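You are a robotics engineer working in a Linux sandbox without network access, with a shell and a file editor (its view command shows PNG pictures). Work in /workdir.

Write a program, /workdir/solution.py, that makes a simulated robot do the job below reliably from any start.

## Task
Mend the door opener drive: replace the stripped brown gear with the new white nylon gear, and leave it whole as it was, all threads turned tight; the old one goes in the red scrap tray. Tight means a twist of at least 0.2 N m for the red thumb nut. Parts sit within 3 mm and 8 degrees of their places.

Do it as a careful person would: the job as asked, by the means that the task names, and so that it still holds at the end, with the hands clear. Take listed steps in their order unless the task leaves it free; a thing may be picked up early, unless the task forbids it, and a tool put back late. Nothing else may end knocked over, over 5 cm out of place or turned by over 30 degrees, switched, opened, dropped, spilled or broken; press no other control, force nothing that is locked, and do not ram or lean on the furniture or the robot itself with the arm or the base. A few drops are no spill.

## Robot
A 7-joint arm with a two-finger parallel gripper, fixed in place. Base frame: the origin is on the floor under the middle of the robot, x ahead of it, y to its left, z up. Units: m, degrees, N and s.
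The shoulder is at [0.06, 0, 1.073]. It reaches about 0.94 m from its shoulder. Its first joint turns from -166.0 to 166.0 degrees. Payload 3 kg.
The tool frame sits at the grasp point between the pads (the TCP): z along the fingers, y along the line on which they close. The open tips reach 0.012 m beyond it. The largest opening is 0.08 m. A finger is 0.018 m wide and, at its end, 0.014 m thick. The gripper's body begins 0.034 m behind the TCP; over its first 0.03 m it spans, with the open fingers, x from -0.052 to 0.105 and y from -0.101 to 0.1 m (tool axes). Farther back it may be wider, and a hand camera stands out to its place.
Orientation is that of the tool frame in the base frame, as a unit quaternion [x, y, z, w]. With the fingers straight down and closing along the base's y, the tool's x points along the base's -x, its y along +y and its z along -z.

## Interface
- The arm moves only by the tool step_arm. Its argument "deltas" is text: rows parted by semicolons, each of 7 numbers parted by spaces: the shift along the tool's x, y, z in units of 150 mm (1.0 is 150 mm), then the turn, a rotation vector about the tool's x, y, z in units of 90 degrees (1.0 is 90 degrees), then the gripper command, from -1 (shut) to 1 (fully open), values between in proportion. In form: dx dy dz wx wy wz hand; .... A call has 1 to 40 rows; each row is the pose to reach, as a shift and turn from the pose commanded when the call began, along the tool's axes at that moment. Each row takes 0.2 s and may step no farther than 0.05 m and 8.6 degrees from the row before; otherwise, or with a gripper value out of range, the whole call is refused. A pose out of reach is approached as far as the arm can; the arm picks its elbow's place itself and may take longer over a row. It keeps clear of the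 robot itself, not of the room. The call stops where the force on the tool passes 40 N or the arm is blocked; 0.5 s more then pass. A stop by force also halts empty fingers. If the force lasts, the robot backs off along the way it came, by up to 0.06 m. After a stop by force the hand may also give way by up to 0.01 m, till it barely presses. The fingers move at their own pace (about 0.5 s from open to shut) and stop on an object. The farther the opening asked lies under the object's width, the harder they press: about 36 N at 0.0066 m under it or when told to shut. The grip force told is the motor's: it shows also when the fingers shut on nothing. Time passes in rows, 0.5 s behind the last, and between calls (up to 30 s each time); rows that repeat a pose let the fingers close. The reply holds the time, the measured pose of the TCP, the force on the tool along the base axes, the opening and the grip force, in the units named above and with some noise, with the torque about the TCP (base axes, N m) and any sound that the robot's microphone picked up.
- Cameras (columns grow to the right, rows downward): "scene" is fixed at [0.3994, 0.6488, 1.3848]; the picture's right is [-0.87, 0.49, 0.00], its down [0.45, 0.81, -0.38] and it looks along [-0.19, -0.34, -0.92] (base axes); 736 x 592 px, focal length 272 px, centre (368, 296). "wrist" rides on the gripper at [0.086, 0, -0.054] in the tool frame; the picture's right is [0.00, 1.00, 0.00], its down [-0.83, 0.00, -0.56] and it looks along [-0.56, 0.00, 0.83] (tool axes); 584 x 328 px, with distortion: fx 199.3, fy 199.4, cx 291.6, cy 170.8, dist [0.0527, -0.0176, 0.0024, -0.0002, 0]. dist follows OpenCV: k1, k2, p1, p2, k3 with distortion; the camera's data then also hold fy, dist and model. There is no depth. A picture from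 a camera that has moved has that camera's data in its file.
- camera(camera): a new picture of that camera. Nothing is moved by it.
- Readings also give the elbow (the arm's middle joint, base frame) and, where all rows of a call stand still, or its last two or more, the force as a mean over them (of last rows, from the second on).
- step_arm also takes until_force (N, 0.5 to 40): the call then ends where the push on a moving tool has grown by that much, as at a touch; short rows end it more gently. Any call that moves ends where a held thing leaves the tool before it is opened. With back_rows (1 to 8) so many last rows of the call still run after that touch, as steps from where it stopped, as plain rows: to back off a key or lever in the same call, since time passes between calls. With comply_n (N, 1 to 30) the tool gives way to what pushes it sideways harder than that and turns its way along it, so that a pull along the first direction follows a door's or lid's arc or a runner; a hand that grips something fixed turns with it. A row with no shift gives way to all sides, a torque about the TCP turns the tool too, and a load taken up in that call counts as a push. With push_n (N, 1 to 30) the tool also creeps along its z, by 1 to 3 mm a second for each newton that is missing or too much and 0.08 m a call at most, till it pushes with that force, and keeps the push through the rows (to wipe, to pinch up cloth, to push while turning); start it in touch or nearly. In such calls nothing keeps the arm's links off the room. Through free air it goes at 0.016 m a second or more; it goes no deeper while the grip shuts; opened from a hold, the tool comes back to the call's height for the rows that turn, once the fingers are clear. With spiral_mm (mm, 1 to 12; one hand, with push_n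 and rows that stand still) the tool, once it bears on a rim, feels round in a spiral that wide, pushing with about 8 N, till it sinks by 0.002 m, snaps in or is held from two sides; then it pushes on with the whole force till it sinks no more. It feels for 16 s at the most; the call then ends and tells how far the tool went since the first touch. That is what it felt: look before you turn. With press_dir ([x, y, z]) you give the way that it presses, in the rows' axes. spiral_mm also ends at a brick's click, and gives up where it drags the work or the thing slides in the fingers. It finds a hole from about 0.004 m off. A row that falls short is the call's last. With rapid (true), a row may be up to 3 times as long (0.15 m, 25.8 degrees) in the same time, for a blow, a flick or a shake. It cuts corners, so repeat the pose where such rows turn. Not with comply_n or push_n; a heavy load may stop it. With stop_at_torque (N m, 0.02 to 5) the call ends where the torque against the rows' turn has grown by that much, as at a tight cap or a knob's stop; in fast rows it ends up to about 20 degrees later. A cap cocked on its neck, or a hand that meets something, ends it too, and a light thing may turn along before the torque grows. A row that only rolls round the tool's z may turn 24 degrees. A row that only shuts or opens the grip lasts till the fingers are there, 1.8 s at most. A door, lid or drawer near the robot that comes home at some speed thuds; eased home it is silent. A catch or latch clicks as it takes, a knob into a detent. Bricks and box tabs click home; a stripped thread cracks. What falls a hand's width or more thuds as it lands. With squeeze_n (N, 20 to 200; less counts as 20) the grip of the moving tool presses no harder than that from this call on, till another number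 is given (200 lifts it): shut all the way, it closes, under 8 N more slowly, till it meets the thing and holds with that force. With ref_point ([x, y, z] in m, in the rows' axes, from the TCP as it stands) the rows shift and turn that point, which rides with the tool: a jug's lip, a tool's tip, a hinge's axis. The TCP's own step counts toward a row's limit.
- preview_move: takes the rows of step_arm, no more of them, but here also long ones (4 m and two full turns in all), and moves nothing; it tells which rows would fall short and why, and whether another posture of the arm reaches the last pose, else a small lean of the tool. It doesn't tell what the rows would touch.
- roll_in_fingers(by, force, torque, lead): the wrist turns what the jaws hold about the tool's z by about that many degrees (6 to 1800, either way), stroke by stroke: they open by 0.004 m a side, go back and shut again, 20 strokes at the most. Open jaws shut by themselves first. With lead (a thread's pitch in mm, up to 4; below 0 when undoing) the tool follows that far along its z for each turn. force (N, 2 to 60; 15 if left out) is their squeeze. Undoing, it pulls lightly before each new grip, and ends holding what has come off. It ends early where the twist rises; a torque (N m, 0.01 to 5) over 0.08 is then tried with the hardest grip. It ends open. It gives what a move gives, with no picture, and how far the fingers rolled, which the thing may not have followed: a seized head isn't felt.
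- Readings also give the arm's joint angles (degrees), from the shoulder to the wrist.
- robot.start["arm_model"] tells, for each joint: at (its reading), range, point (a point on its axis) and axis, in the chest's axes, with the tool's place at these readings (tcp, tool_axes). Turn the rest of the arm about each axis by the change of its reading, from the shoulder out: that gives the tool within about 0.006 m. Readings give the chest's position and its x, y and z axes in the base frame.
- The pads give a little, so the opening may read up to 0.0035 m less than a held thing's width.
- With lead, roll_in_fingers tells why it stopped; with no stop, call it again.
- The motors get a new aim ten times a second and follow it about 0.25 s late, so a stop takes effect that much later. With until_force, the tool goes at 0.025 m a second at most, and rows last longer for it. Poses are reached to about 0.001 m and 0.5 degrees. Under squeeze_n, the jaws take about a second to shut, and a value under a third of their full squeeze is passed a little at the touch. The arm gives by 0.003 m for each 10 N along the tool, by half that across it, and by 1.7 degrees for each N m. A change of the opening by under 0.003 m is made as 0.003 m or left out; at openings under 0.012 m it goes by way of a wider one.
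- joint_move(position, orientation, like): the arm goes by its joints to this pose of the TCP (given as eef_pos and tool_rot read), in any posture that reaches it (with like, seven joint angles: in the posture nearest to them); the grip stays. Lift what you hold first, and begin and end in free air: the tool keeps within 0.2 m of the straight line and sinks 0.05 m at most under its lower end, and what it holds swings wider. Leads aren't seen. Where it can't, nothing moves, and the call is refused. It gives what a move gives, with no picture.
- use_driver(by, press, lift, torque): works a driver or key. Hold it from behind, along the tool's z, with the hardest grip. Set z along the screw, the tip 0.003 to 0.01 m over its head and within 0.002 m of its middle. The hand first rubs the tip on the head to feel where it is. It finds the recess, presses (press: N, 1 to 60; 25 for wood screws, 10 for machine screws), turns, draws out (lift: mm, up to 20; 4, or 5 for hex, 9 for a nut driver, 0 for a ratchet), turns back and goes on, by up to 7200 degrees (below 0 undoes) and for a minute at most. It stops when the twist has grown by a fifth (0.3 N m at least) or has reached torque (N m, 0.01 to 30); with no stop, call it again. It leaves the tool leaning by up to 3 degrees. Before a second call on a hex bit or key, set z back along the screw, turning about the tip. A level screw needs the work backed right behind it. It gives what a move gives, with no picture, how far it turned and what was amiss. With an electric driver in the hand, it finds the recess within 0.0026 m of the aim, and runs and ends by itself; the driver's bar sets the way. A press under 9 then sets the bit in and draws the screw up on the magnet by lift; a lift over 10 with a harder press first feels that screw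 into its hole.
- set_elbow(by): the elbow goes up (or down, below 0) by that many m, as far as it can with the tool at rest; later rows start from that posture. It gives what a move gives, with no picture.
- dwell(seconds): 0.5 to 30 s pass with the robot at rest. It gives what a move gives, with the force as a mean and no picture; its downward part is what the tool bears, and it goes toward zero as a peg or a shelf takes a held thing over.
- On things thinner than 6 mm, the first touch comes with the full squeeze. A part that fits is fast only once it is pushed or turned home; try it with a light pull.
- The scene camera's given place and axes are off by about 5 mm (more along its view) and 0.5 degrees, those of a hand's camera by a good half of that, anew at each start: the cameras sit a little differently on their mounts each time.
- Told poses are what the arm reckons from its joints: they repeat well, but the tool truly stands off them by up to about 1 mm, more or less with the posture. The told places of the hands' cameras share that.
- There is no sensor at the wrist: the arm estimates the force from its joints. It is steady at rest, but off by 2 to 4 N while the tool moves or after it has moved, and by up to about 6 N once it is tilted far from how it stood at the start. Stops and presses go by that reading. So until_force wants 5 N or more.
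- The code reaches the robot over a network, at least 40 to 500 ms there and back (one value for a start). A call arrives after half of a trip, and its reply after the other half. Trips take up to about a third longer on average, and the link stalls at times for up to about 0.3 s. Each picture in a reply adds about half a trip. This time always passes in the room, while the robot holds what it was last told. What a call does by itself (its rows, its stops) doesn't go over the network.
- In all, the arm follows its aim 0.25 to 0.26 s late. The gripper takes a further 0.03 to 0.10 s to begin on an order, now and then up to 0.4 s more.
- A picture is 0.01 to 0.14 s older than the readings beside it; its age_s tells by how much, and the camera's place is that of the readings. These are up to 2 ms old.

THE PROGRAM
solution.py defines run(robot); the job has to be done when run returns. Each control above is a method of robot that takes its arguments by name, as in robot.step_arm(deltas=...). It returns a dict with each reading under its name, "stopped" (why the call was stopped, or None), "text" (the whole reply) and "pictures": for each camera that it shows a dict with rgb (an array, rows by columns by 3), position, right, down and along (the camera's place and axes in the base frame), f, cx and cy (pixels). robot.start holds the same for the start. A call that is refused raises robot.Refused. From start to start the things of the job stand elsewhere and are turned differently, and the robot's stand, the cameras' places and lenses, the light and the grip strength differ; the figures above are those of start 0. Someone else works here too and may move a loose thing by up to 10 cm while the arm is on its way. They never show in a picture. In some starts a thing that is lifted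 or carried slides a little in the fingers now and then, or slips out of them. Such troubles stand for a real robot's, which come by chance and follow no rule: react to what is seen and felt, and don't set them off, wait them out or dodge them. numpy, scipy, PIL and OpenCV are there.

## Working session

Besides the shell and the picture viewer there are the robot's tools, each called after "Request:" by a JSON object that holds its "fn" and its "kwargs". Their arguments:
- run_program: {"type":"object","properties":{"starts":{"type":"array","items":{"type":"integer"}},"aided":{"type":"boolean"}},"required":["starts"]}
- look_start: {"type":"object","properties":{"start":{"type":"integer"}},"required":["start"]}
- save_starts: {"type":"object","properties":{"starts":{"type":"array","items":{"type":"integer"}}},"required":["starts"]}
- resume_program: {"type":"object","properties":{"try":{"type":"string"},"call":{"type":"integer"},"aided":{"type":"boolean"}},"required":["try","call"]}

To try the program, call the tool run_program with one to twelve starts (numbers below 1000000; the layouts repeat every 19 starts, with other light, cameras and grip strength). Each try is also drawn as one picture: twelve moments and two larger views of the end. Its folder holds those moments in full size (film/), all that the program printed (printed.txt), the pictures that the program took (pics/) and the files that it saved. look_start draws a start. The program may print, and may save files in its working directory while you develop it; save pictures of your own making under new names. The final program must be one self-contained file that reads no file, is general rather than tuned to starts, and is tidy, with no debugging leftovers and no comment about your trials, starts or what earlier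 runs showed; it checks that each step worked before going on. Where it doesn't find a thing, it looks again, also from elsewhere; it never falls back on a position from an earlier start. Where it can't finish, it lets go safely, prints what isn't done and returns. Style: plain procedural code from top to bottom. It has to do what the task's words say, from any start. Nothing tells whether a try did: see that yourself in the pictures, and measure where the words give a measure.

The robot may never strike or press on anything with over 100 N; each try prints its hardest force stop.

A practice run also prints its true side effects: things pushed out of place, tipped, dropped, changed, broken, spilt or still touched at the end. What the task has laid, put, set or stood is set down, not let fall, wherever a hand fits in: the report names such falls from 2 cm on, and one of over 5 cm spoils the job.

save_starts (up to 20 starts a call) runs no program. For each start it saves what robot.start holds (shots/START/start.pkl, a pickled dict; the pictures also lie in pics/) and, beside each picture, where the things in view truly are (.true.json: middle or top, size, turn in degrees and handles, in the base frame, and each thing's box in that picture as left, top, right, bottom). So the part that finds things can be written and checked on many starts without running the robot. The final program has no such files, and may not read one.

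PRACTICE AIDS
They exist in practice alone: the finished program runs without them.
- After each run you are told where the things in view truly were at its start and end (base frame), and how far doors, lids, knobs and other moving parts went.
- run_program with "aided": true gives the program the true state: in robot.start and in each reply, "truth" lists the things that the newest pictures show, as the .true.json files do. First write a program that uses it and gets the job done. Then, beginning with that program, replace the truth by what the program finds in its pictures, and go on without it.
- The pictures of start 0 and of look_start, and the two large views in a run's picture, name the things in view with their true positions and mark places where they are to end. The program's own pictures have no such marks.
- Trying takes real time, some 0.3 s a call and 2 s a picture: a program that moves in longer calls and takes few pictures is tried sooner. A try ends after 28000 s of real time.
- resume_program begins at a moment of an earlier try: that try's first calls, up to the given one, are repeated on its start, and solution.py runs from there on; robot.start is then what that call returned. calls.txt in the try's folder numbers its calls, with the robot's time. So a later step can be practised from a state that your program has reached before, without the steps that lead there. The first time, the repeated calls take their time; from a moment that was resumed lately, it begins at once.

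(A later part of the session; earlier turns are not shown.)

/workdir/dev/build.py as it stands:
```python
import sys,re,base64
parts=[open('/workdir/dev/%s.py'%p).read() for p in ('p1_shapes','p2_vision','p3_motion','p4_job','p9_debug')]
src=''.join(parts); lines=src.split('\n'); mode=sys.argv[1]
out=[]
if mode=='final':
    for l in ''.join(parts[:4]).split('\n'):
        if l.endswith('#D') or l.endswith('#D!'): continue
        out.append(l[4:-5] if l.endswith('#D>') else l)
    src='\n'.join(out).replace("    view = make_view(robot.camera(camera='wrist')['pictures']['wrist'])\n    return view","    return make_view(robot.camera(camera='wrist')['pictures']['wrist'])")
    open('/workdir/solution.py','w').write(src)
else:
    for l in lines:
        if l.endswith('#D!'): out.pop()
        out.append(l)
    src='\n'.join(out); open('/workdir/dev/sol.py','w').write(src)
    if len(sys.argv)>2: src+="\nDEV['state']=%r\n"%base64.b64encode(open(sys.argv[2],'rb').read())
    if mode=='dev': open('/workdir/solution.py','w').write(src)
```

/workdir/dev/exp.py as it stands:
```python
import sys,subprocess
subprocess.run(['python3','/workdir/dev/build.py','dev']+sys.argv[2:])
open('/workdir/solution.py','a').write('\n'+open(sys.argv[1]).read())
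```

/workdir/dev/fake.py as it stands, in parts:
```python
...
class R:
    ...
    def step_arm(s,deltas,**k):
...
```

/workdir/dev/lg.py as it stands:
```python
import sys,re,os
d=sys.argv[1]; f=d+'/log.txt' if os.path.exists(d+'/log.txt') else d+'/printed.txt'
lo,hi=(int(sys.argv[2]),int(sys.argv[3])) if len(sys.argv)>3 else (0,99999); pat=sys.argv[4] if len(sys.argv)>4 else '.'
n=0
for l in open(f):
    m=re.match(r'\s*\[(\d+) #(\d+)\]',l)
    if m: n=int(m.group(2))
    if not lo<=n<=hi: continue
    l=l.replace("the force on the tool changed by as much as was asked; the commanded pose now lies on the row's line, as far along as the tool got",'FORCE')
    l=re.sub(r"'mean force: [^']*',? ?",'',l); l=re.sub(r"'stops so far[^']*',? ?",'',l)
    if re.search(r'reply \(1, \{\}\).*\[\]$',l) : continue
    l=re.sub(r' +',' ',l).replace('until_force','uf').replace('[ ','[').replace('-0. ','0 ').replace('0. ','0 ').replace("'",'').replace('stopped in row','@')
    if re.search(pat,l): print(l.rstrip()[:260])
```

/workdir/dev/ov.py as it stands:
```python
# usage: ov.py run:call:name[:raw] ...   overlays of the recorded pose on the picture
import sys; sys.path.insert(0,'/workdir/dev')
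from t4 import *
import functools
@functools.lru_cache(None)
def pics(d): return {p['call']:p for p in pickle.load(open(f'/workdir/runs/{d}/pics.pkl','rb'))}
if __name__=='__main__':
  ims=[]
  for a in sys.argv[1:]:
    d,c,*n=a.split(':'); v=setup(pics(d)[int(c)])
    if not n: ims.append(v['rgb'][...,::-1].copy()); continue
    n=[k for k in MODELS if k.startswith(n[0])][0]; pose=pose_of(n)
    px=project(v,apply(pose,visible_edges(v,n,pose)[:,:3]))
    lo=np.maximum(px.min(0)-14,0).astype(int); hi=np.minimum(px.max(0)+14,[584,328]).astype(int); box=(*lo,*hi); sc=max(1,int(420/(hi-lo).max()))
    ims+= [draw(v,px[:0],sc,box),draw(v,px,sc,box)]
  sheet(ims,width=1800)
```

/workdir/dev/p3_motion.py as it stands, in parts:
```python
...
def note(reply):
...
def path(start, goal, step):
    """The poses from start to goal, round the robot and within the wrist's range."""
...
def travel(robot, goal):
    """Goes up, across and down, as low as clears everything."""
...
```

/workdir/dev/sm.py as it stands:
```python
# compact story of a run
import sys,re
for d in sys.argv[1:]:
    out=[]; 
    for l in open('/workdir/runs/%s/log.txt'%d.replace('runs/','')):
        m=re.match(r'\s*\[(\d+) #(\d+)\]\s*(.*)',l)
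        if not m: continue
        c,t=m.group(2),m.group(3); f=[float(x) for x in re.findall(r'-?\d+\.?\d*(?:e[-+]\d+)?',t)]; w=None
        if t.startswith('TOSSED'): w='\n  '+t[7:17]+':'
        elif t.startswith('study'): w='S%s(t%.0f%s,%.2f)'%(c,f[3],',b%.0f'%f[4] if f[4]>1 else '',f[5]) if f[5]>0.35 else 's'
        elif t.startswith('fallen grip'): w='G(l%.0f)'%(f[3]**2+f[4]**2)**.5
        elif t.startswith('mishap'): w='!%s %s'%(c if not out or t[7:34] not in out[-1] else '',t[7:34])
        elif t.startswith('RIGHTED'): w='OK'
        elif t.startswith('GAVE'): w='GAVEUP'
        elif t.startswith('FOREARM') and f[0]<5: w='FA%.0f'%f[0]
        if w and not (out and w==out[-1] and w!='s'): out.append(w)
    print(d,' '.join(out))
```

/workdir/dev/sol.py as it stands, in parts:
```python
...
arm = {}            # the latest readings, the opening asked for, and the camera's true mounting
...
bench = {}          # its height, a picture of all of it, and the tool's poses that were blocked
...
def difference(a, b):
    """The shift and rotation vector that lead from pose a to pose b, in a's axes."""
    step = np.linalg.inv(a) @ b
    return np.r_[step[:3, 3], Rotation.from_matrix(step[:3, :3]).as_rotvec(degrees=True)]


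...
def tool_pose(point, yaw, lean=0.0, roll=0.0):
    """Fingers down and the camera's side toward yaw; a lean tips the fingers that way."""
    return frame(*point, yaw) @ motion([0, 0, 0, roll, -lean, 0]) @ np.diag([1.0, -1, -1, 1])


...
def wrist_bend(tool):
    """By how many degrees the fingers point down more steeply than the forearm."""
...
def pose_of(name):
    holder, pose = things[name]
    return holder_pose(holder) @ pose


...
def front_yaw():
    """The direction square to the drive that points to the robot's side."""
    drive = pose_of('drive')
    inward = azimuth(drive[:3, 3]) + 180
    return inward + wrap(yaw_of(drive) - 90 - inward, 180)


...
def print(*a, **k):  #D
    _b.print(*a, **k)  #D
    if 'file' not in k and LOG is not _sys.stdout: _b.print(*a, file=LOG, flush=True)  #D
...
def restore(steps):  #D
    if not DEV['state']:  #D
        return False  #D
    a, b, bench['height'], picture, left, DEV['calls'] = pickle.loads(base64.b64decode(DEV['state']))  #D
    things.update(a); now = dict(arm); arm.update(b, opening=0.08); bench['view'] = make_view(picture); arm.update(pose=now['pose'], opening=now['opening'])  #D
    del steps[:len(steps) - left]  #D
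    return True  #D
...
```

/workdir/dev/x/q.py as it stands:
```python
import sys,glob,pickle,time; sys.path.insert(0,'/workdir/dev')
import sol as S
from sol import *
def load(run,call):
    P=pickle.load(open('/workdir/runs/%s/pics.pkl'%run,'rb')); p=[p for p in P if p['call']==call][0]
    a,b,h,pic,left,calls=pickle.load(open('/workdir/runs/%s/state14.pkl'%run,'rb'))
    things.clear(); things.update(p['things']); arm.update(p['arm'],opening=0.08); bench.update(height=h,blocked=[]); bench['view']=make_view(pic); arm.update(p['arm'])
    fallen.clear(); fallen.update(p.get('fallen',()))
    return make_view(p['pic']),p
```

```bash
cd /workdir && python3 dev/lg.py runs/030_start45 290 297 | cut -c1-220; python3 dev/lg.py runs/030_start47 274 307 | cut -c1-220; grep -h 'mishap' runs/0{11,12,17,18,20,21,30}_*/log.txt 2>/dev/null | sed 's/.*mishap //' | sort | uniq -c | sort -rn
```

```text
 [1142 #290] inspect sprocket bench [0.12 -0.07 0.32 0 0 0.54] edges 0.58
 [1142 #290] truth sprocket [-0.6 0.4 -0.1 -0.5] tilt 0 edges 0.58
 [1146 #291] reply (12, {uf: 8}) z 787.8 F [0.1, -0.1, 1.5] T [-0.22, 0.0, -0.09] open 39.1 g 0.10 []
 [1148 #292] reply (9, {uf: 8}) z 758.8 F [1.2, 1.5, 1.0] T [-0.25, 0.14, -0.05] open 39.1 g 0.10 []
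 [1150 #294] in hand sprocket [0.3 -0.1 0 0 0 0.24] edges 0.58
 [1154 #296] reply (5, {}) z 898.5 F [0.9, 3.0, 1.5] T [-0.4, 0.03, 0.02] open 19.8 g 0.00 [@ 4: the held thing left the tool; the commanded pose is now the measured one]
Trying again: the sprocket slipped.
 [1154 #296] mishap the sprocket slipped
 [1077 #274] reply (11, {uf: 8}) z 788.3 F [-0.4, -0.6, 1.2] T [0.05, 0.07, 0.18] open 41.3 g 0.10 []
 [1080 #275] reply (9, {uf: 8}) z 758.5 F [0.7, -1.2, 0.9] T [0.01, 0.25, 0.19] open 41.3 g 0.10 []
 [1081 #277] in hand sprocket [-0.29 0.14 0 0 0 -0.32] edges 0.60
 [1084 #279] reply (5, {}) z 903.2 F [0.0, 0.0, 0.7] T [0.03, 0.16, 0.07] open 19.7 g 0.10 [@ 5: the held thing left the tool; the commanded pose is now the measured one]
Trying again: the sprocket slipped.
 [1084 #279] mishap the sprocket slipped
 [1086 #282] blob sprocket [0.35 0.39 0.75] 0.48
 [1104 #293] study sprocket [348.06 394.45 741.23] tilt 0.34 bottom 0.00 overlap 0.78
 [1117 #299] inspect sprocket bench [-0.73 0.05 0.24 0 0 -2.71] edges 0.49
 [1117 #299] truth sprocket [0.3 -0.4 -0.5 -1.3] tilt 0 edges 0.49
 [1124 #301] reply (12, {uf: 8}) z 786.9 F [-0.8, -0.3, 1.5] T [-0.06, 0.04, 0.2] open 40.0 g 0.10 []
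 [1126 #302] reply (9, {uf: 8}) z 758.6 F [-0.3, -1.3, 2.0] T [0.05, 0.22, 0.18] open 40.0 g 0.00 []
 [1128 #304] in hand sprocket [-0.31 0.07 0 0 0 2.03] edges 0.56
 [1131 #306] reply (5, {}) z 911.3 F [-2.2, -1.2, 0.6] T [0.07, -0.03, 0.05] open 19.2 g 0.10 [@ 5: the held thing left the tool; the commanded pose is now the measured one]
Trying again: the sprocket slipped.
 [1131 #306] mishap the sprocket slipped
     14 the white gear was not found
     11 the output gear finds no stand here
      8 the arm did not reach its aim
      7 the fingers met something over the bridge
      6 the hand cannot get at the motor-side nut
      5 the white gear slipped
      5 the sprocket slipped
      5 the bridge slipped
      3 the white gear sits askew in the fingers
      3 the output gear slipped
      3 the motor-side nut slipped
      3 the fingers missed the collar
      3 the bridge slid in the fingers
      3 a move was stopped: stopped in row 11: the arm was blocked (forearm on something outside); the commanded pose is now the measured one
      2 a move was stopped: stopped in row 10: the force on the tool passed its limit at 40 N (the readings are from after the stop); the commanded pose is now the measured one
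      2 a move was stopped: stopped in row 10: the arm was blocked (forearm on something outside); the commanded pose is now the measured one
      1 the white gear does not go down to its seat
      1 the sprocket slid in the fingers
      1 the output gear sits askew in the fingers
      1 the motor-side nut does not get tight
      1 the fingers missed the motor-side nut
      1 the collar slid in the fingers
      1 a move was stopped: stopped in row 9: the arm was blocked; the commanded pose is now the measured one
```

```bash
cd /workdir && python3 dev/build.py lib && timeout 560 python3 dev/fake.py 1 4 13 16 2>&1 | tail -8; python3 dev/build.py dev
```

```text
The drive is mended and the old gear is in the scrap tray.
1 t 391 calls 219 cpu 9
The drive is mended and the old gear is in the scrap tray.
4 t 394 calls 219 cpu 11
The drive is mended and the old gear is in the scrap tray.
13 t 413 calls 230 cpu 10 white tw17 lean29 str0.701 clr9| white tw14 lean29 str0.700 clr14|
The drive is mended and the old gear is in the scrap tray.
16 t 432 calls 237 cpu 11 white tw29 lean29 str0.715 clr4| white tw26 lean29 str0.713 clr6|
```

Request:
{"fn": "run_program", "kwargs": {"starts": [53,54,55,56,57,58,59,60,61,62,63,50], "aided": true}}

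```text
start 53: the program ran to its end; ended at 1147 s after 300 calls; force stops 0; side effects: none; picture: runs/031_start53/film.png
truly, at the start (base frame, m): white nylon gear middle [0.667, 0.42, 0.754], turned 5.0 degrees; output gear middle [0.473, 0.52, 0.854], turned -33.0 degrees; gear bridge middle [0.451, 0.534, 0.858], turned -33.0 degrees; red thumb nut middle [0.377, 0.582, 0.873], turned -33.0 degrees; red thumb nut middle [0.526, 0.486, 0.873], turned -33.0 degrees; drive sprocket middle [0.474, 0.52, 0.879], turned -33.0 degrees; stripped brown gear middle [0.441, 0.54, 0.826], turned -33.0 degrees; scrap tray top [0.26, 0.675, 0.744], turned -21.0 degrees; motor pinion middle [0.409, 0.561, 0.819], turned to 0.0 degrees (shut 0.0, open 360.0); door opener drive middle [0.451, 0.534, 0.809], turned -33.0 degrees
truly, at the end (base frame, m): white nylon gear middle [0.441, 0.54, 0.826], turned 75.0 degrees; output gear middle [0.473, 0.519, 0.854], turned -33.0 degrees; gear bridge middle [0.451, 0.533, 0.858], turned -33.0 degrees; red thumb nut middle [0.377, 0.582, 0.873], turned -148.0 degrees; red thumb nut middle [0.526, 0.485, 0.873], turned -166.0 degrees; drive sprocket middle [0.473, 0.519, 0.879], turned -32.0 degrees; stripped brown gear middle [0.26, 0.669, 0.758], turned -45.0 degrees; scrap tray top [0.26, 0.675, 0.744], turned -21.0 degrees; motor pinion middle [0.409, 0.561, 0.819], turned to -0.0 degrees (shut 0.0, open 360.0); door opener drive middle [0.451, 0.533, 0.809], turned -33.0 degrees; red scrap tray middle [0.26, 0.675, 0.755], turned -21.0 degrees
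truly, parts that move: motor pinion turns from 0 (shut) to 360 (open) degrees: 0 at the start, 0 to 0 on the way, -0 at the end
The drive is mended and the old gear is in the scrap tray.

start 54: the program ran to its end; ended at 1164 s after 310 calls; force stops 0; side effects: none; picture: runs/031_start54/film.png
truly, at the start (base frame, m): white nylon gear middle [0.883, 0.266, 0.754], turned 113.0 degrees; output gear middle [0.651, 0.334, 0.854], turned -59.0 degrees; gear bridge middle [0.638, 0.356, 0.858], turned -59.0 degrees; red thumb nut middle [0.592, 0.432, 0.873], turned -59.0 degrees; red thumb nut middle [0.684, 0.28, 0.873], turned -59.0 degrees; drive sprocket middle [0.651, 0.334, 0.879], turned -59.0 degrees; stripped brown gear middle [0.631, 0.366, 0.826], turned -59.0 degrees; scrap tray top [0.461, 0.533, 0.744], turned -81.0 degrees; motor pinion middle [0.612, 0.399, 0.819], turned to 0.0 degrees (shut 0.0, open 360.0); red scrap tray middle [0.461, 0.533, 0.755], turned -81.0 degrees; door opener drive middle [0.638, 0.356, 0.809], turned -59.0 degrees
truly, at the end (base frame, m): white nylon gear middle [0.631, 0.366, 0.826], turned 157.0 degrees; output gear middle [0.65, 0.333, 0.854], turned -59.0 degrees; gear bridge middle [0.638, 0.356, 0.858], turned -59.0 degrees; red thumb nut middle [0.592, 0.432, 0.873], turned -174.0 degrees; red thumb nut middle [0.683, 0.279, 0.873], turned 168.0 degrees; drive sprocket middle [0.651, 0.333, 0.879], turned -58.0 degrees; stripped brown gear middle [0.467, 0.514, 0.758], turned -76.0 degrees; scrap tray top [0.461, 0.533, 0.744], turned -81.0 degrees; motor pinion middle [0.612, 0.399, 0.819], turned to 0.0 degrees (shut 0.0, open 360.0); red scrap tray middle [0.461,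 0.533, 0.755], turned -81.0 degrees; door opener drive middle [0.637, 0.356, 0.809], turned -59.0 degrees
truly, parts that move: motor pinion turns from 0 (shut) to 360 (open) degrees: 0 at the start, 0 to 0 on the way, 0 at the end
The drive is mended and the old gear is in the scrap tray.

start 55: the program ran to its end; ended at 1148 s after 314 calls; force stops 0; side effects: none; picture: runs/031_start55/film.png
truly, at the start (base frame, m): white nylon gear middle [0.731, 0.337, 0.754], turned 149.0 degrees; output gear middle [0.55, 0.555, 0.854], turned -35.0 degrees; gear bridge middle [0.528, 0.569, 0.858], turned -35.0 degrees; red thumb nut middle [0.455, 0.62, 0.873], turned -35.0 degrees; red thumb nut middle [0.601, 0.519, 0.873], turned -35.0 degrees; drive sprocket middle [0.55, 0.554, 0.879], turned -35.0 degrees; stripped brown gear middle [0.518, 0.576, 0.826], turned -35.0 degrees; scrap tray top [0.297, 0.783, 0.744], turned -39.0 degrees
truly, at the end (base frame, m): white nylon gear middle [0.518, 0.576, 0.826], turned -143.0 degrees; output gear middle [0.549, 0.554, 0.854], turned -34.0 degrees; gear bridge middle [0.528, 0.569, 0.858], turned -35.0 degrees; red thumb nut middle [0.455, 0.62, 0.873], turned -172.0 degrees; red thumb nut middle [0.601, 0.518, 0.873], turned 165.0 degrees; drive sprocket middle [0.549, 0.554, 0.879], turned -29.0 degrees; stripped brown gear middle [0.295, 0.778, 0.758], turned -63.0 degrees; scrap tray top [0.297, 0.783, 0.744], turned -39.0 degrees; motor pinion middle [0.487, 0.598, 0.819], turned to 0.0 degrees (shut 0.0, open 360.0)
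truly, parts that move: motor pinion turns from 0 (shut) to 360 (open) degrees: 0 at the start, 0 to 0 on the way, 0 at the end
The drive is mended and the old gear is in the scrap tray.

start 56: the program ran to its end; ended at 1199 s after 309 calls; force stops 0; side effects: none; picture: runs/031_start56/film.png
truly, at the start (base frame, m): white nylon gear middle [0.565, 0.283, 0.754], turned 121.0 degrees; output gear middle [0.595, 0.48, 0.854], turned -47.0 degrees; gear bridge middle [0.577, 0.499, 0.858], turned -47.0 degrees; thrust collar middle [0.569, 0.507, 0.846], turned -47.0 degrees; red thumb nut middle [0.516, 0.563, 0.873], turned -47.0 degrees; red thumb nut middle [0.638, 0.434, 0.873], turned -47.0 degrees; drive sprocket middle [0.595, 0.479, 0.879], turned -47.0 degrees; stripped brown gear middle [0.569, 0.507, 0.826], turned -47.0 degrees; scrap tray top [0.492, 0.743, 0.744], turned -40.0 degrees
truly, at the end (base frame, m): white nylon gear middle [0.568, 0.507, 0.826], turned 169.0 degrees; output gear middle [0.593, 0.479, 0.854], turned -46.0 degrees; gear bridge middle [0.576, 0.498, 0.858], turned -47.0 degrees; red thumb nut middle [0.515, 0.563, 0.873], turned -160.0 degrees; red thumb nut middle [0.637, 0.433, 0.873], turned 152.0 degrees; drive sprocket middle [0.594, 0.479, 0.879], turned -43.0 degrees; stripped brown gear middle [0.49, 0.737, 0.758], turned -81.0 degrees; scrap tray top [0.492, 0.743, 0.744], turned -40.0 degrees; motor pinion middle [0.541, 0.534, 0.819], turned to 0.0 degrees (shut 0.0, open 360.0); door opener drive middle [0.576, 0.498, 0.809], turned -47.0 degrees
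truly, parts that move: motor pinion turns from 0 (shut) to 360 (open) degrees: 0 at the start, 0 to 0 on the way, 0 at the end
The drive is mended and the old gear is in the scrap tray.

start 57: the program ran to its end; ended at 1205 s after 310 calls; force stops 0; side effects: none; picture: runs/031_start57/film.png
truly, at the start (base frame, m): white nylon gear middle [0.76, 0.534, 0.754], turned -2.0 degrees; output gear middle [0.534, 0.582, 0.854], turned -40.0 degrees; gear bridge middle [0.514, 0.599, 0.858], turned -40.0 degrees; red thumb nut middle [0.445, 0.656, 0.873], turned -40.0 degrees; red thumb nut middle [0.582, 0.542, 0.873], turned -40.0 degrees; drive sprocket middle [0.534, 0.582, 0.879], turned -40.0 degrees; stripped brown gear middle [0.504, 0.607, 0.826], turned -40.0 degrees; scrap tray top [0.287, 0.767, 0.744], turned -76.0 degrees
truly, at the end (base frame, m): white nylon gear middle [0.504, 0.606, 0.826], turned -40.0 degrees; output gear middle [0.533, 0.582, 0.854], turned -39.0 degrees; gear bridge middle [0.513, 0.598, 0.858], turned -40.0 degrees; red thumb nut middle [0.445, 0.655, 0.873], turned -165.0 degrees; red thumb nut middle [0.582, 0.541, 0.873], turned 160.0 degrees; drive sprocket middle [0.533, 0.581, 0.879], turned -37.0 degrees; stripped brown gear middle [0.294, 0.751, 0.758], turned -40.0 degrees; scrap tray top [0.287, 0.767, 0.744], turned -76.0 degrees; motor pinion middle [0.475, 0.63, 0.819], turned to 0.0 degrees (shut 0.0, open 360.0)
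truly, parts that move: motor pinion turns from 0 (shut) to 360 (open) degrees: 0 at the start, 0 to 0 on the way, 0 at the end
The drive is mended and the old gear is in the scrap tray.

start 58: the program ran to its end; ended at 1151 s after 349 calls; force stops 0; side effects: none; picture: runs/031_start58/film.png
truly, at the start (base frame, m): white nylon gear middle [0.787, 0.256, 0.754], turned -5.0 degrees; output gear middle [0.599, 0.374, 0.854], turned -44.0 degrees; gear bridge middle [0.58, 0.392, 0.858], turned -44.0 degrees; red thumb nut middle [0.515, 0.453, 0.873], turned -44.0 degrees; red thumb nut middle [0.644, 0.33, 0.873], turned -44.0 degrees; drive sprocket middle [0.599, 0.374, 0.879], turned -44.0 degrees; stripped brown gear middle [0.571, 0.4, 0.826], turned -44.0 degrees; scrap tray top [0.444, 0.55, 0.744], turned -45.0 degrees
truly, at the end (base frame, m): white nylon gear middle [0.571, 0.4, 0.826], turned 64.0 degrees; output gear middle [0.598, 0.373, 0.854], turned -170.0 degrees; gear bridge middle [0.58, 0.391, 0.858], turned -44.0 degrees; red thumb nut middle [0.515, 0.453, 0.873], turned -162.0 degrees; red thumb nut middle [0.644, 0.33, 0.873], turned 168.0 degrees; drive sprocket middle [0.599, 0.373, 0.879], turned -42.0 degrees; stripped brown gear middle [0.451, 0.556, 0.758], turned -69.0 degrees; scrap tray top [0.444, 0.55, 0.744], turned -45.0 degrees; motor pinion middle [0.544, 0.426, 0.819], turned to 0.0 degrees (shut 0.0, open 360.0); door opener drive middle [0.58, 0.391, 0.809], turned -44.0 degrees; red scrap tray middle [0.444, 0.55, 0.755], turned -45.0 degrees
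truly, parts that move: motor pinion turns from 0 (shut) to 360 (open) degrees: 0 at the start, 0 to 0 on the way, 0 at the end
Trying again: the collar slipped.
Trying again: the collar slipped.
Trying again: the output gear slipped.
The drive is mended and the old gear is in the scrap tray.

start 59: the program ran to its end; ended at 1149 s after 304 calls; force stops 0; side effects: none; picture: runs/031_start59/film.png
truly, at the start (base frame, m): white nylon gear middle [0.61, 0.45, 0.754], turned -168.0 degrees; output gear middle [0.438, 0.538, 0.854], turned -38.0 degrees; gear bridge middle [0.417, 0.554, 0.858], turned -38.0 degrees; red thumb nut middle [0.347, 0.608, 0.873], turned -38.0 degrees; red thumb nut middle [0.488, 0.499, 0.873], turned -38.0 degrees; drive sprocket middle [0.438, 0.538, 0.879], turned -38.0 degrees; stripped brown gear middle [0.408, 0.561, 0.826], turned -38.0 degrees; scrap tray top [0.19, 0.629, 0.744], turned -35.0 degrees; red scrap tray middle [0.19, 0.629, 0.755], turned -35.0 degrees; motor pinion middle [0.378, 0.584, 0.819], turned to 0.0 degrees (shut 0.0, open 360.0); door opener drive middle [0.417, 0.554, 0.809], turned -38.0 degrees
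truly, at the end (base frame, m): white nylon gear middle [0.408, 0.561, 0.826], turned -74.0 degrees; output gear middle [0.437, 0.537, 0.854], turned -38.0 degrees; gear bridge middle [0.417, 0.553, 0.858], turned -38.0 degrees; red thumb nut middle [0.347, 0.608, 0.873], turned -137.0 degrees; red thumb nut middle [0.487, 0.498, 0.873], turned -159.0 degrees; drive sprocket middle [0.437, 0.537, 0.879], turned -36.0 degrees; stripped brown gear middle [0.176, 0.642, 0.758], turned -44.0 degrees; scrap tray top [0.19, 0.629, 0.744], turned -35.0 degrees; motor pinion middle [0.378, 0.584, 0.819], turned to 0.0 degrees (shut 0.0, open 360.0); red scrap tray middle [0.19, 0.629, 0.755], turned -35.0 degrees; door opener drive middle [0.417, 0.553, 0.809], turned -38.0 degrees
truly, parts that move: motor pinion turns from 0 (shut) to 360 (open) degrees: 0 at the start, 0 to 0 on the way, 0 at the end
The drive is mended and the old gear is in the scrap tray.

start 60: the program ran to its end; ended at 1141 s after 307 calls; force stops 0; side effects: none; picture: runs/031_start60/film.png
truly, at the start (base frame, m): white nylon gear middle [0.762, 0.305, 0.754], turned -123.0 degrees; output gear middle [0.601, 0.535, 0.854], turned -38.0 degrees; gear bridge middle [0.581, 0.551, 0.858], turned -38.0 degrees; red thumb nut middle [0.511, 0.606, 0.873], turned -38.0 degrees; red thumb nut middle [0.651, 0.496, 0.873], turned -38.0 degrees; drive sprocket middle [0.602, 0.534, 0.879], turned -38.0 degrees; stripped brown gear middle [0.572, 0.558, 0.826], turned -38.0 degrees; scrap tray top [0.404, 0.729, 0.744], turned -19.0 degrees
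truly, at the end (base frame, m): white nylon gear middle [0.572, 0.558, 0.826], turned -75.0 degrees; output gear middle [0.601, 0.534, 0.854], turned -38.0 degrees; gear bridge middle [0.581, 0.55, 0.858], turned -39.0 degrees; red thumb nut middle [0.511, 0.606, 0.873], turned 171.0 degrees; red thumb nut middle [0.65, 0.494, 0.873], turned 151.0 degrees; drive sprocket middle [0.601, 0.534, 0.879], turned -39.0 degrees; stripped brown gear middle [0.384, 0.728, 0.758], turned -28.0 degrees; scrap tray top [0.404, 0.729, 0.744], turned -19.0 degrees; motor pinion middle [0.542, 0.581, 0.819], turned to 0.0 degrees (shut 0.0, open 360.0)
truly, parts that move: motor pinion turns from 0 (shut) to 360 (open) degrees: 0 at the start, 0 to 0 on the way, 0 at the end
The drive is mended and the old gear is in the scrap tray.

start 61: the program ran to its end; ended at 1089 s after 298 calls; force stops 2, the hardest at 56 N; side effects: none; picture: runs/031_start61/film.png
truly, at the start (base frame, m): white nylon gear middle [0.558, 0.069, 0.754], turned -125.0 degrees; output gear middle [0.616, 0.279, 0.854], turned -57.0 degrees; gear bridge middle [0.601, 0.3, 0.858], turned -57.0 degrees; red thumb nut middle [0.553, 0.375, 0.873], turned -57.0 degrees; red thumb nut middle [0.65, 0.226, 0.873], turned -57.0 degrees; drive sprocket middle [0.616, 0.278, 0.879], turned -57.0 degrees; stripped brown gear middle [0.595, 0.31, 0.826], turned -57.0 degrees; scrap tray top [0.381, 0.503, 0.744], turned -95.0 degrees
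truly, at the end (base frame, m): white nylon gear middle [0.594, 0.31, 0.826], turned -57.0 degrees; output gear middle [0.615, 0.278, 0.854], turned -56.0 degrees; gear bridge middle [0.601, 0.3, 0.858], turned -57.0 degrees; red thumb nut middle [0.553, 0.375, 0.873], turned -150.0 degrees; red thumb nut middle [0.649, 0.225, 0.873], turned 170.0 degrees; drive sprocket middle [0.615, 0.278, 0.879], turned -53.0 degrees; stripped brown gear middle [0.385, 0.523, 0.758], turned -59.0 degrees; scrap tray top [0.381, 0.503, 0.744], turned -95.0 degrees; red scrap tray middle [0.381, 0.503, 0.755], turned -95.0 degrees; motor pinion middle [0.574, 0.342, 0.819], turned to 0.0 degrees (shut 0.0, open 360.0); door opener drive middle [0.601, 0.3, 0.809], turned -57.0 degrees
truly, parts that move: motor pinion turns from 0 (shut) to 360 (open) degrees: 0 at the start, 0 to 0 on the way, 0 at the end
The drive is mended and the old gear is in the scrap tray.

start 62: the program ran to its end; ended at 1094 s after 296 calls; force stops 0; side effects: none; picture: runs/031_start62/film.png
truly, at the start (base frame, m): white nylon gear middle [0.73, 0.398, 0.754], turned -47.0 degrees; output gear middle [0.546, 0.462, 0.854], turned -47.0 degrees; gear bridge middle [0.528, 0.481, 0.858], turned -47.0 degrees; red thumb nut middle [0.468, 0.546, 0.873], turned -47.0 degrees; red thumb nut middle [0.589, 0.415, 0.873], turned -47.0 degrees; drive sprocket middle [0.546, 0.461, 0.879], turned -47.0 degrees; stripped brown gear middle [0.52, 0.489, 0.826], turned -47.0 degrees; scrap tray top [0.396, 0.672, 0.744], turned -78.0 degrees; motor pinion middle [0.494, 0.517, 0.819], turned to 0.0 degrees (shut 0.0, open 360.0); door opener drive middle [0.528, 0.481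, 0.809], turned -47.0 degrees
truly, at the end (base frame, m): white nylon gear middle [0.52, 0.489, 0.826], turned 25.0 degrees; output gear middle [0.546, 0.461, 0.854], turned -46.0 degrees; gear bridge middle [0.528, 0.48, 0.858], turned -47.0 degrees; red thumb nut middle [0.467, 0.545, 0.873], turned -141.0 degrees; red thumb nut middle [0.589, 0.415, 0.873], turned 180.0 degrees; drive sprocket middle [0.546, 0.461, 0.879], turned -43.0 degrees; stripped brown gear middle [0.398, 0.672, 0.758], turned -72.0 degrees; scrap tray top [0.396, 0.672, 0.744], turned -78.0 degrees; motor pinion middle [0.494, 0.517, 0.819], turned to 0.0 degrees (shut 0.0, open 360.0); door opener drive middle [0.528, 0.48, 0.809], turned -47.0 degrees
truly, parts that move: motor pinion turns from 0 (shut) to 360 (open) degrees: 0 at the start, 0 to 0 on the way, 0 at the end
The drive is mended and the old gear is in the scrap tray.

start 63: the program ran to its end; ended at 1177 s after 336 calls; force stops 0; side effects: none; picture: runs/031_start63/film.png
truly, at the start (base frame, m): white nylon gear middle [0.709, 0.339, 0.754], turned 28.0 degrees; output gear middle [0.6, 0.461, 0.854], turned -52.0 degrees; gear bridge middle [0.584, 0.481, 0.858], turned -52.0 degrees; red thumb nut middle [0.529, 0.551, 0.873], turned -52.0 degrees; red thumb nut middle [0.638, 0.411, 0.873], turned -52.0 degrees; drive sprocket middle [0.6, 0.46, 0.879], turned -52.0 degrees; stripped brown gear middle [0.576, 0.491, 0.826], turned -52.0 degrees; scrap tray top [0.397, 0.655, 0.744], turned -36.0 degrees
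truly, at the end (base frame, m): white nylon gear middle [0.576, 0.49, 0.826], turned 20.0 degrees; output gear middle [0.599, 0.46, 0.854], turned -53.0 degrees; gear bridge middle [0.583, 0.48, 0.858], turned -53.0 degrees; red thumb nut middle [0.529, 0.551, 0.873], turned -167.0 degrees; red thumb nut middle [0.637, 0.41, 0.873], turned 170.0 degrees; drive sprocket middle [0.599, 0.46, 0.879], turned -48.0 degrees; stripped brown gear middle [0.395, 0.651, 0.758], turned -59.0 degrees; scrap tray top [0.397, 0.655, 0.744], turned -36.0 degrees; motor pinion middle [0.553, 0.52, 0.819], turned to -0.0 degrees (shut 0.0, open 360.0)
truly, parts that move: motor pinion turns from 0 (shut) to 360 (open) degrees: 0 at the start, 0 to 0 on the way, -0 at the end
Trying again: the fingers missed the collar.
The drive is mended and the old gear is in the scrap tray.

start 50: the program ran to its end; ended at 1483 s after 583 calls; force stops 0; side effects: none; picture: runs/031_start50/film.png
truly, at the start (base frame, m): white nylon gear middle [0.791, 0.202, 0.754], turned -112.0 degrees; output gear middle [0.685, 0.345, 0.854], turned -52.0 degrees; gear bridge middle [0.669, 0.366, 0.858], turned -52.0 degrees; red thumb nut middle [0.614, 0.436, 0.873], turned -52.0 degrees; red thumb nut middle [0.724, 0.296, 0.873], turned -52.0 degrees; drive sprocket middle [0.685, 0.345, 0.879], turned -52.0 degrees; stripped brown gear middle [0.662, 0.375, 0.826], turned -52.0 degrees; scrap tray top [0.572, 0.588, 0.744], turned -86.0 degrees; motor pinion middle [0.638, 0.405, 0.819], turned to 0.0 degrees (shut 0.0, open 360.0); door opener drive middle [0.669, 0.366, 0.809], turned -52.0 degrees
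truly, at the end (base frame, m): 
truly, parts that move: motor pinion turns from 0 (shut) to 360 (open) degrees: 0 at the start, 0 to 0 on the way, -0 at the end
Trying again: the motor-side nut slipped.
Trying again: the motor-side nut slipped.
Trying again: the fingers met something over the motor-side nut.
Trying again: the output-side nut slipped.
Trying again: the hand cannot get at the output-side nut.
Trying again: the hand cannot get at the output-side nut.
Trying again: the hand cannot get at the output-side nut.
Trying again: the hand cannot get at the output-side nut.
Trying again: the hand cannot get at the output-side nut.
Trying again: the hand cannot get at the output-side nut.
Trying again: the hand cannot get at the output-side nut.
Trying again: the hand cannot get at the output-side nut.
Trying again: the hand cannot get at the output-side nut.
Trying again: the hand cannot get at the output-side nut.
Trying again: the hand cannot get at the output-side nut.
Stopped: the output-side nut could not be brought to the drive.
Not done: output-side nut to the drive, motor-side nut to the drive, sprocket to the drive.
```

```bash
cd /workdir; python3 dev/sm.py runs/031_start5[08]; python3 dev/lg.py runs/031_start50 0 999 'study|mishap|fallen grip|left the tool' | cut -c1-150 | head -22; grep -h -E 'passed its limit|blocked' runs/031_start61/log.txt | cut -c1-330
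```

```text
runs/031_start50 !48 the motor-side nut slipped S62(t90,0.80) G(l10) S87(t90,0.94) G(l5) !94 the motor-side nut slipped s S127(t180,0.89) G(l30) !133 the fingers met something o S151(t180,0.89) G(l30) S177(t90,0.91) G(l30) S203(t0,0.88) !397 the output-side nut slipped S410(t180,0.73) !410 the hand cannot get at the  S427(t180,0.72) !427 the hand cannot get at the  S444(t180,0.73) !444 the hand cannot get at the  S461(t180,0.73) !461 the hand cannot get at the  S478(t180,0.73) !478 the hand cannot get at the  S495(t180,0.72) !495 the hand cannot get at the  S512(t180,0.72) !512 the hand cannot get at the  S529(t180,0.71) !529 the hand cannot get at the  S546(t180,0.72) !546 the hand cannot get at the  S563(t180,0.72) !563 the hand cannot get at the  S580(t180,0.72) !580 the hand cannot get at the 
runs/031_start58 !118 the collar slipped ! the collar slipped !220 the output gear slipped S237(t0,0.88)
 [255 #48] reply (13, {uf: 8}) z 770.6 F [-1.0, -0.5, 0.5] T [-0.08, -0.05, 0.12] open 23.0 g 0.00 [@ 12: the held thing left the tool; the commanded 
 [255 #48] mishap the motor-side nut slipped
 [278 #62] study motor-side nut [559.94 367.55 753.79] tilt 89.57 bottom 0.00 overlap 0.80
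 [278 #62] fallen grip [0.62 36.19 0.76 6.69 -7.43 5.8 ] 43.00
 [337 #87] study motor-side nut [473.08 347.9 753.57] tilt 90.00 bottom 0.00 overlap 0.94
 [337 #87] fallen grip [0.54 40.1 0.76 3.27 -3.78 0.81] 43.25
 [358 #94] reply (15, {}) z 817.2 F [0.9, 0.3, 1.7] T [0.3, 0.03, 0.1] open 0.0 g 33.80 [@ 9: the held thing left the tool; the commanded pose is now 
 [358 #94] mishap the motor-side nut slipped
 [388 #113] study motor-side nut [746.28 459.15 914.01] tilt 44.91 bottom 159.25 overlap 0.00
 [413 #127] study motor-side nut [484.08 476.94 745.95] tilt 179.98 bottom 0.00 overlap 0.89
 [413 #127] fallen grip [0.64 48.23 0.76 26.58 13.92 69.41] 43.33
 [432 #133] mishap the fingers met something over the motor-side nut
 [462 #151] study motor-side nut [483.98 476.66 745.96] tilt 179.95 bottom 0.00 overlap 0.89
 [462 #151] fallen grip [0.64 48.46 0.76 -4.22 -29.7 -56.54] 43.38
 [520 #177] study motor-side nut [428.38 533.74 753.64] tilt 89.95 bottom 0.00 overlap 0.91
 [520 #177] fallen grip [0.65 55.26 0.76 23.74 18.34 72.42] 43.38
 [578 #203] study motor-side nut [426.84 548.9 751.97] tilt 0.15 bottom 0.00 overlap 0.88
 [1097 #397] reply (5, {}) z 905.2 F [-0.7, 0.2, 1.7] T [-0.1, -0.13, -0.09] open 22.4 g 0.10 [heard: thud, @ 4: the held thing left the tool; the com
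 [1097 #397] mishap the output-side nut slipped
 [1117 #410] study output-side nut [653.59 318.16 745.97] tilt 179.90 bottom 0.00 overlap 0.73
 [1117 #410] mishap the hand cannot get at the output-side nut
 [1153 #427] study output-side nut [653.31 317.89 745.95] tilt 180.00 bottom 0.00 overlap 0.72
  [477 #91]    reply (1, {}) z 752.4 F [-1.5, 1.5, 1.1] T [-0.19, -0.14, 0.21] open 42.0 g 0.10 ['stopped in row 1: the force on the tool passed its limit at 56 N (the readings are from after the stop); the commanded pose is now the measured one']
  [675 #212]    reply (1, {}) z 752.2 F [1.3, -1.3, 1.7] T [0.03, 0.23, 0.28] open 35.9 g 4.60 ['stopped in row 1: the force on the tool passed its limit at 40 N (the readings are from after the stop); the commanded pose is now the measured one']
```

```bash
cd /workdir && awk -F'[#\\]]' '($2>=80 && $2<=95) || ($2>=208 && $2<=215)' runs/031_start61/log.txt | grep -v -E 'height|drive moved' | cut -c1-190; ls runs/031_start50/pics | sed -n 60,75p | tr '\n' ' '; cat dev/st.py
```

```text
  [455 #81] inspect bridge drive [0.01 0.   0.   0.   0.   0.04] edges 0.86
  [455 #81]    truth bridge [ 1.  -1.  -1.6  0.2] tilt 0 edges 0.86
  [458 #82]    reply (12, {'until_force': 8}) z 893.3 F [0.2, 1.0, 0.4] T [-0.2, 0.03, 0.27] open 52.0 g 0.00 []
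  [461 #83]    reply (9, {'until_force': 8}) z 863.3 F [-1.1, -0.9, 1.7] T [0.14, -0.01, 0.23] open 52.0 g 0.00 []
  [462 #84]    reply (1, {}) z 863.3 F [-1.0, -1.0, 1.8] T [0.24, -0.02, 0.22] open 35.9 g 23.00 []
  [472 #89]    reply (14, {'until_force': 8}) z 764.9 F [0.0, 0.5, 1.2] T [-0.19, 0.09, 0.1] open 35.9 g 23.50 []
  [476 #90]    reply (35, {'until_force': 6}) z 752.4 F [-0.5, 0.4, -2.4] T [-0.17, -0.08, 0.03] open 35.9 g 23.40 ["stopped in row 17: the force on the tool changed by as much as was asked;
  [476 #90] set down bridge True high by 1.10
  [477 #91]    reply (1, {}) z 752.4 F [-1.5, 1.5, 1.1] T [-0.19, -0.14, 0.21] open 42.0 g 0.10 ['stopped in row 1: the force on the tool passed its limit at 56 N (the readings are from afte
  [480 #95] inspect bridge bench [-0.15 -0.29  0.56  0.    0.    0.11] edges 0.94
  [480 #95]    truth bridge [ 0.4 -0.7 -1.  -0.1] tilt 0 edges 0.94
  [480 #95] STEP ('output gear', 'bench') left 10
  [669 #209] inspect bridge bench [ 0.04  0.36 -0.13 -0.   -0.   -0.  ] edges 0.94
  [669 #209]    truth bridge [ 0.7 -0.5 -1.2 -0.1] tilt 0 edges 0.94
  [672 #210]    reply (12, {'until_force': 8}) z 781.4 F [-0.8, -0.1, 0.2] T [-0.06, -0.08, 0.39] open 52.4 g 0.20 []
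  [674 #211]    reply (9, {'until_force': 8}) z 752.2 F [-1.0, -0.1, 3.4] T [-0.2, -0.16, 0.14] open 52.2 g 0.10 []
  [675 #212]    reply (1, {}) z 752.2 F [1.3, -1.3, 1.7] T [0.03, 0.23, 0.28] open 35.9 g 4.60 ['stopped in row 1: the force on the tool passed its limit at 40 N (the readings are from after
  [675 #213] in hand bridge [-1.27  0.05  0.    0.    0.   -0.  ] edges 0.93
160_wrist.png 166_wrist.json 166_wrist.png 170_wrist.json 170_wrist.png 174_wrist.json 174_wrist.png 176_wrist.json 176_wrist.png 192_wrist.json 192_wrist.png 198_wrist.json 198_wrist.png 200_wrist.json 200_wrist.png 202_wrist.json # overlays of silhouette studies: st.py run[:call] ...  [-r refit]
import sys; sys.path.insert(0,'/workdir/dev')
from ov import *
def studies(d):
    P=list(pics(d).values())
    for i,p in enumerate(P):
        if 'study' in p: yield p,P[i-3:i+1]
def tile(v,name,pose,size=150):
    m=silhouette(v,name,pose); im=(255*(v['rgb'][...,::-1]/255.)**.75).astype(np.uint8)
    c=project(v,apply(pose,middle_of(name))); r=max(30,np.sqrt(m.sum())*(1.6 if name=='bridge' else 0.95)); s=size/2/r
    A=np.float32([[s,0,size/2-c[0]*s],[0,s,size/2-c[1]*s]]); im=cv2.warpAffine(im,A,(size,size),flags=cv2.INTER_CUBIC); m=cv2.warpAffine(m,A,(size,size))
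    cv2.drawContours(im,cv2.findContours(np.uint8(m>.5),cv2.RETR_LIST,cv2.CHAIN_APPROX_NONE)[0],-1,(0,255,0),1); return im
if __name__=='__main__':
  ims=[]
  for a in sys.argv[1:]:
    if a[0]=='-': continue
    d,*c=a.split(':')
    for p,Q in studies(d):
        if c and str(p['call']) not in c: continue
        views=[setup(q) for q in Q]; name,spot,pose=p['study']
        if '-r' in sys.argv:
            t=time.time(); pose,o=fit_silhouettes(views,name,spot); print(d,p['call'],name,'tilt %.0f bottom %.1f overlap %.2f cpu %.1f'%(tilt_of(pose),(bottom_of(name,pose)-bench['height'])*1e3,o,time.time()-t))
        if '-e' in sys.argv: views=views[:2]+[dict(v,rgb=np.uint8(np.dstack([evidence(v,name)*127+128]*3))) for v in views[:2]]
        im=np.hstack([tile(v,name,pose) for v in views]); cv2.putText(im,'%s:%d t%.0f'%(d[9:],p['call'],tilt_of(pose)),(2,12),0,.45,(0,255,255)); ims.append(im)
  sheet(ims,width=1850)
```

```bash
cd /workdir && python3 - <<'EOF'
import sys; sys.path.insert(0,'/workdir/dev/x')
from q import *
P=pickle.load(open('/workdir/runs/031_start50/pics.pkl','rb'))
Q=[p for p in P if 398<=p['call']<=410]; print([p['call'] for p in Q])
ims=[p['pic']['rgb'][...,::-1] for p in Q[-4:]]
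cv2.imwrite('pics/m.png',np.vstack([np.hstack(ims[:2]),np.hstack(ims[2:])]))
v,p=load('031_start50',410); n,s,pose=p['study']; print(np.linalg.inv(pose_of('drive'))@pose*1000)
print([ (t['centre'],t['tilt']) for q in Q for t in q['truth'] if 'nut' in t['name']])
EOF
```

```text
[400, 403, 406, 408, 410]
[[  621.36   783.52    -1.78    28.11]
 [  783.52  -621.37    -0.07   -41.81]
 [   -1.16    -1.35 -1000.      18.02]
 [    0.       0.       0.    1000.  ]]
[]
```

View /workdir/pics/m.png

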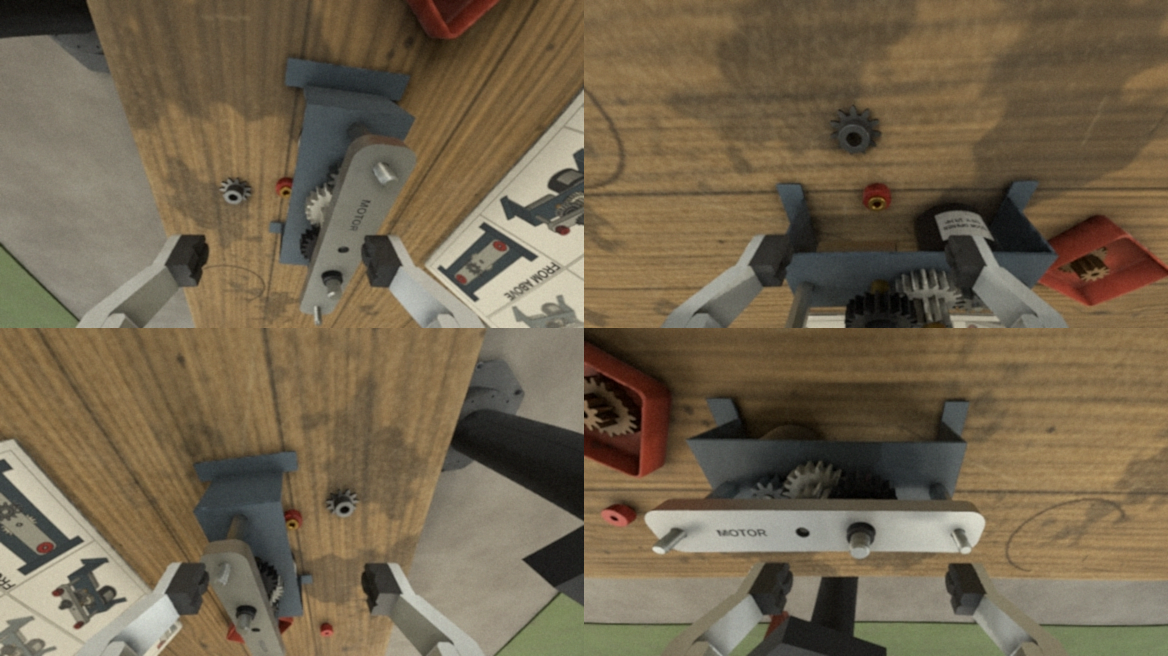

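```bash
cd /workdir && python3 - <<'EOF'
import sys; sys.path.insert(0,'/workdir/dev/x')
from q import *
st=pickle.load(open('shots/0/start.pkl','rb')); m=st['arm_model']; print(m['at']); print(m['range'])
v,p=load('031_start50',410)
for r in (0.45,0.5,0.55,0.6,0.65,0.7,0.75):
    print(r,[(l,round(wrist_bend(tool_pose([0.06+r,0,0.757],0,l)))) for l in (0,20,30,40,50,60,70)])
EOF
```

```text
[75.91, -14.13, 5.37, 130.19, 1.43, 63.57, 79.99]
[[-164.0, 164.0], [-99.0, 99.0], [-164.0, 164.0], [6.0, 174.0], [-164.0, 164.0], [-33.0, 179.0], [-209.0, 119.0]]
0.45 [(0, 11), (20, -22), (30, -39), (40, -56), (50, -71), (60, -58), (70, -75)]
0.5 [(0, 16), (20, -16), (30, -32), (40, -48), (50, -63), (60, -52), (70, -68)]
0.55 [(0, 22), (20, -10), (30, -26), (40, -42), (50, -56), (60, -70), (70, -62)]
0.6 [(0, 27), (20, -4), (30, -20), (40, -35), (50, -49), (60, -62), (70, -56)]
0.65 [(0, 33), (20, 2), (30, -14), (40, -28), (50, -43), (60, -55), (70, -50)]
0.7 [(0, 40), (20, 8), (30, -7), (40, -22), (50, -36), (60, -48), (70, -44)]
0.75 [(0, 49), (20, 16), (30, 0), (40, -15), (50, -28), (60, -41), (70, -37)]
```

```bash
cd /workdir && grep -h -E "out of reach|blocked" runs/02[2-6]_*/log.txt | cut -c1-420 | sed 's/F \[.*open/ /' | head -8
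cat > dev/x/e8.py <<'EOF'
def run(robot):
    arm.update(mount=np.eye(4), jaws=0.044, snapped=False)
    bench.update(height=0.74, blocked=[])
    note(robot.start); restore([0] * 14); arm['jaws'] = 0.044
    point = np.array([0.6535, 0.318, 0.757]); yaw = front_yaw()
    out = np.array([np.cos(np.radians(yaw)), np.sin(np.radians(yaw)), 0])
    travel(robot, tool_pose(point + 0.12 * out + [0, 0, 0.1], yaw + 180))
    def go(goal):
        poses = path(arm['pose'], goal, 0.02); poses += poses[-1:]
        rows = [[*s[:3] / 0.15, *s[3:] / 90, 0.1] for s in (difference(arm['pose'], p) for p in poses)]
        d = '; '.join(' '.join('%.5f' % v for v in r) for r in rows)
        print('  preview', robot.preview_move(deltas=d)['text'][:300].replace('\n', ' | '))
        r = robot.step_arm(deltas=d); note(r)
        print('bend %.0f' % wrist_bend(goal), r['joint angles'], r['elbow'], difference(goal, arm['pose']) * [1e3, 1e3, 1e3, 1, 1, 1], r['ft_force'], r['stopped'])
    for lean in (0, 20, 35, 45, 55, 65, 45, 20, 0):
        go(tool_pose(point + 0.06 * out + [0, 0, 0.08], yaw + 180, lean))
EOF
python3 dev/exp.py dev/x/e8.py runs/031_start50/state3.pkl
```

```text
  [162 #88]    reply (21, {}) z 838.4   41.9 g 38.00 ['out of reach, approached as far as the arm can: row 12 (row 12: joint 6 at its end (1 is at the shoulder); short by 0.002 m and 7.0 degrees)']
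  [164 #90]    reply (13, {}) z 839.2   41.9 g 37.50 ['out of reach, approached as far as the arm can: row 1 (row 1: joint 6 at its end (1 is at the shoulder); short by 0.002 m and 5.0 degrees)']
  [165 #91]    reply (13, {}) z 840.2   41.9 g 38.50 ['out of reach, approached as far as the arm can: row 1 (row 1: joint 6 at its end (1 is at the shoulder); short by 0.003 m and 5.0 degrees)']
  [166 #92]    reply (12, {}) z 840.7   41.9 g 37.70 ['out of reach, approached as far as the arm can: row 1 (row 1: joint 6 at its end (1 is at the shoulder); short by 0.002 m and 6.0 degrees)']
  [168 #94]    reply (12, {}) z 840.4   41.9 g 38.10 ['out of reach, approached as far as the arm can: row 1 (row 1: joint 6 at its end (1 is at the shoulder); short by 0.002 m and 6.0 degrees)']
  [169 #95]    reply (12, {}) z 840.6   41.9 g 37.80 ['out of reach, approached as far as the arm can: row 1 (row 1: joint 6 at its end (1 is at the shoulder); short by 0.002 m and 5.0 degrees)']
  [170 #96]    reply (12, {}) z 840.6   41.9 g 38.50 ['out of reach, approached as far as the arm can: row 1 (row 1: joint 6 at its end (1 is at the shoulder); short by 0.002 m and 5.0 degrees)']
  [172 #98]    reply (12, {}) z 841.3   41.9 g 37.90 ['out of reach, approached as far as the arm can: row 1 (row 1: joint 6 at its end (1 is at the shoulder); short by 0.003 m and 5.0 degrees)']
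```

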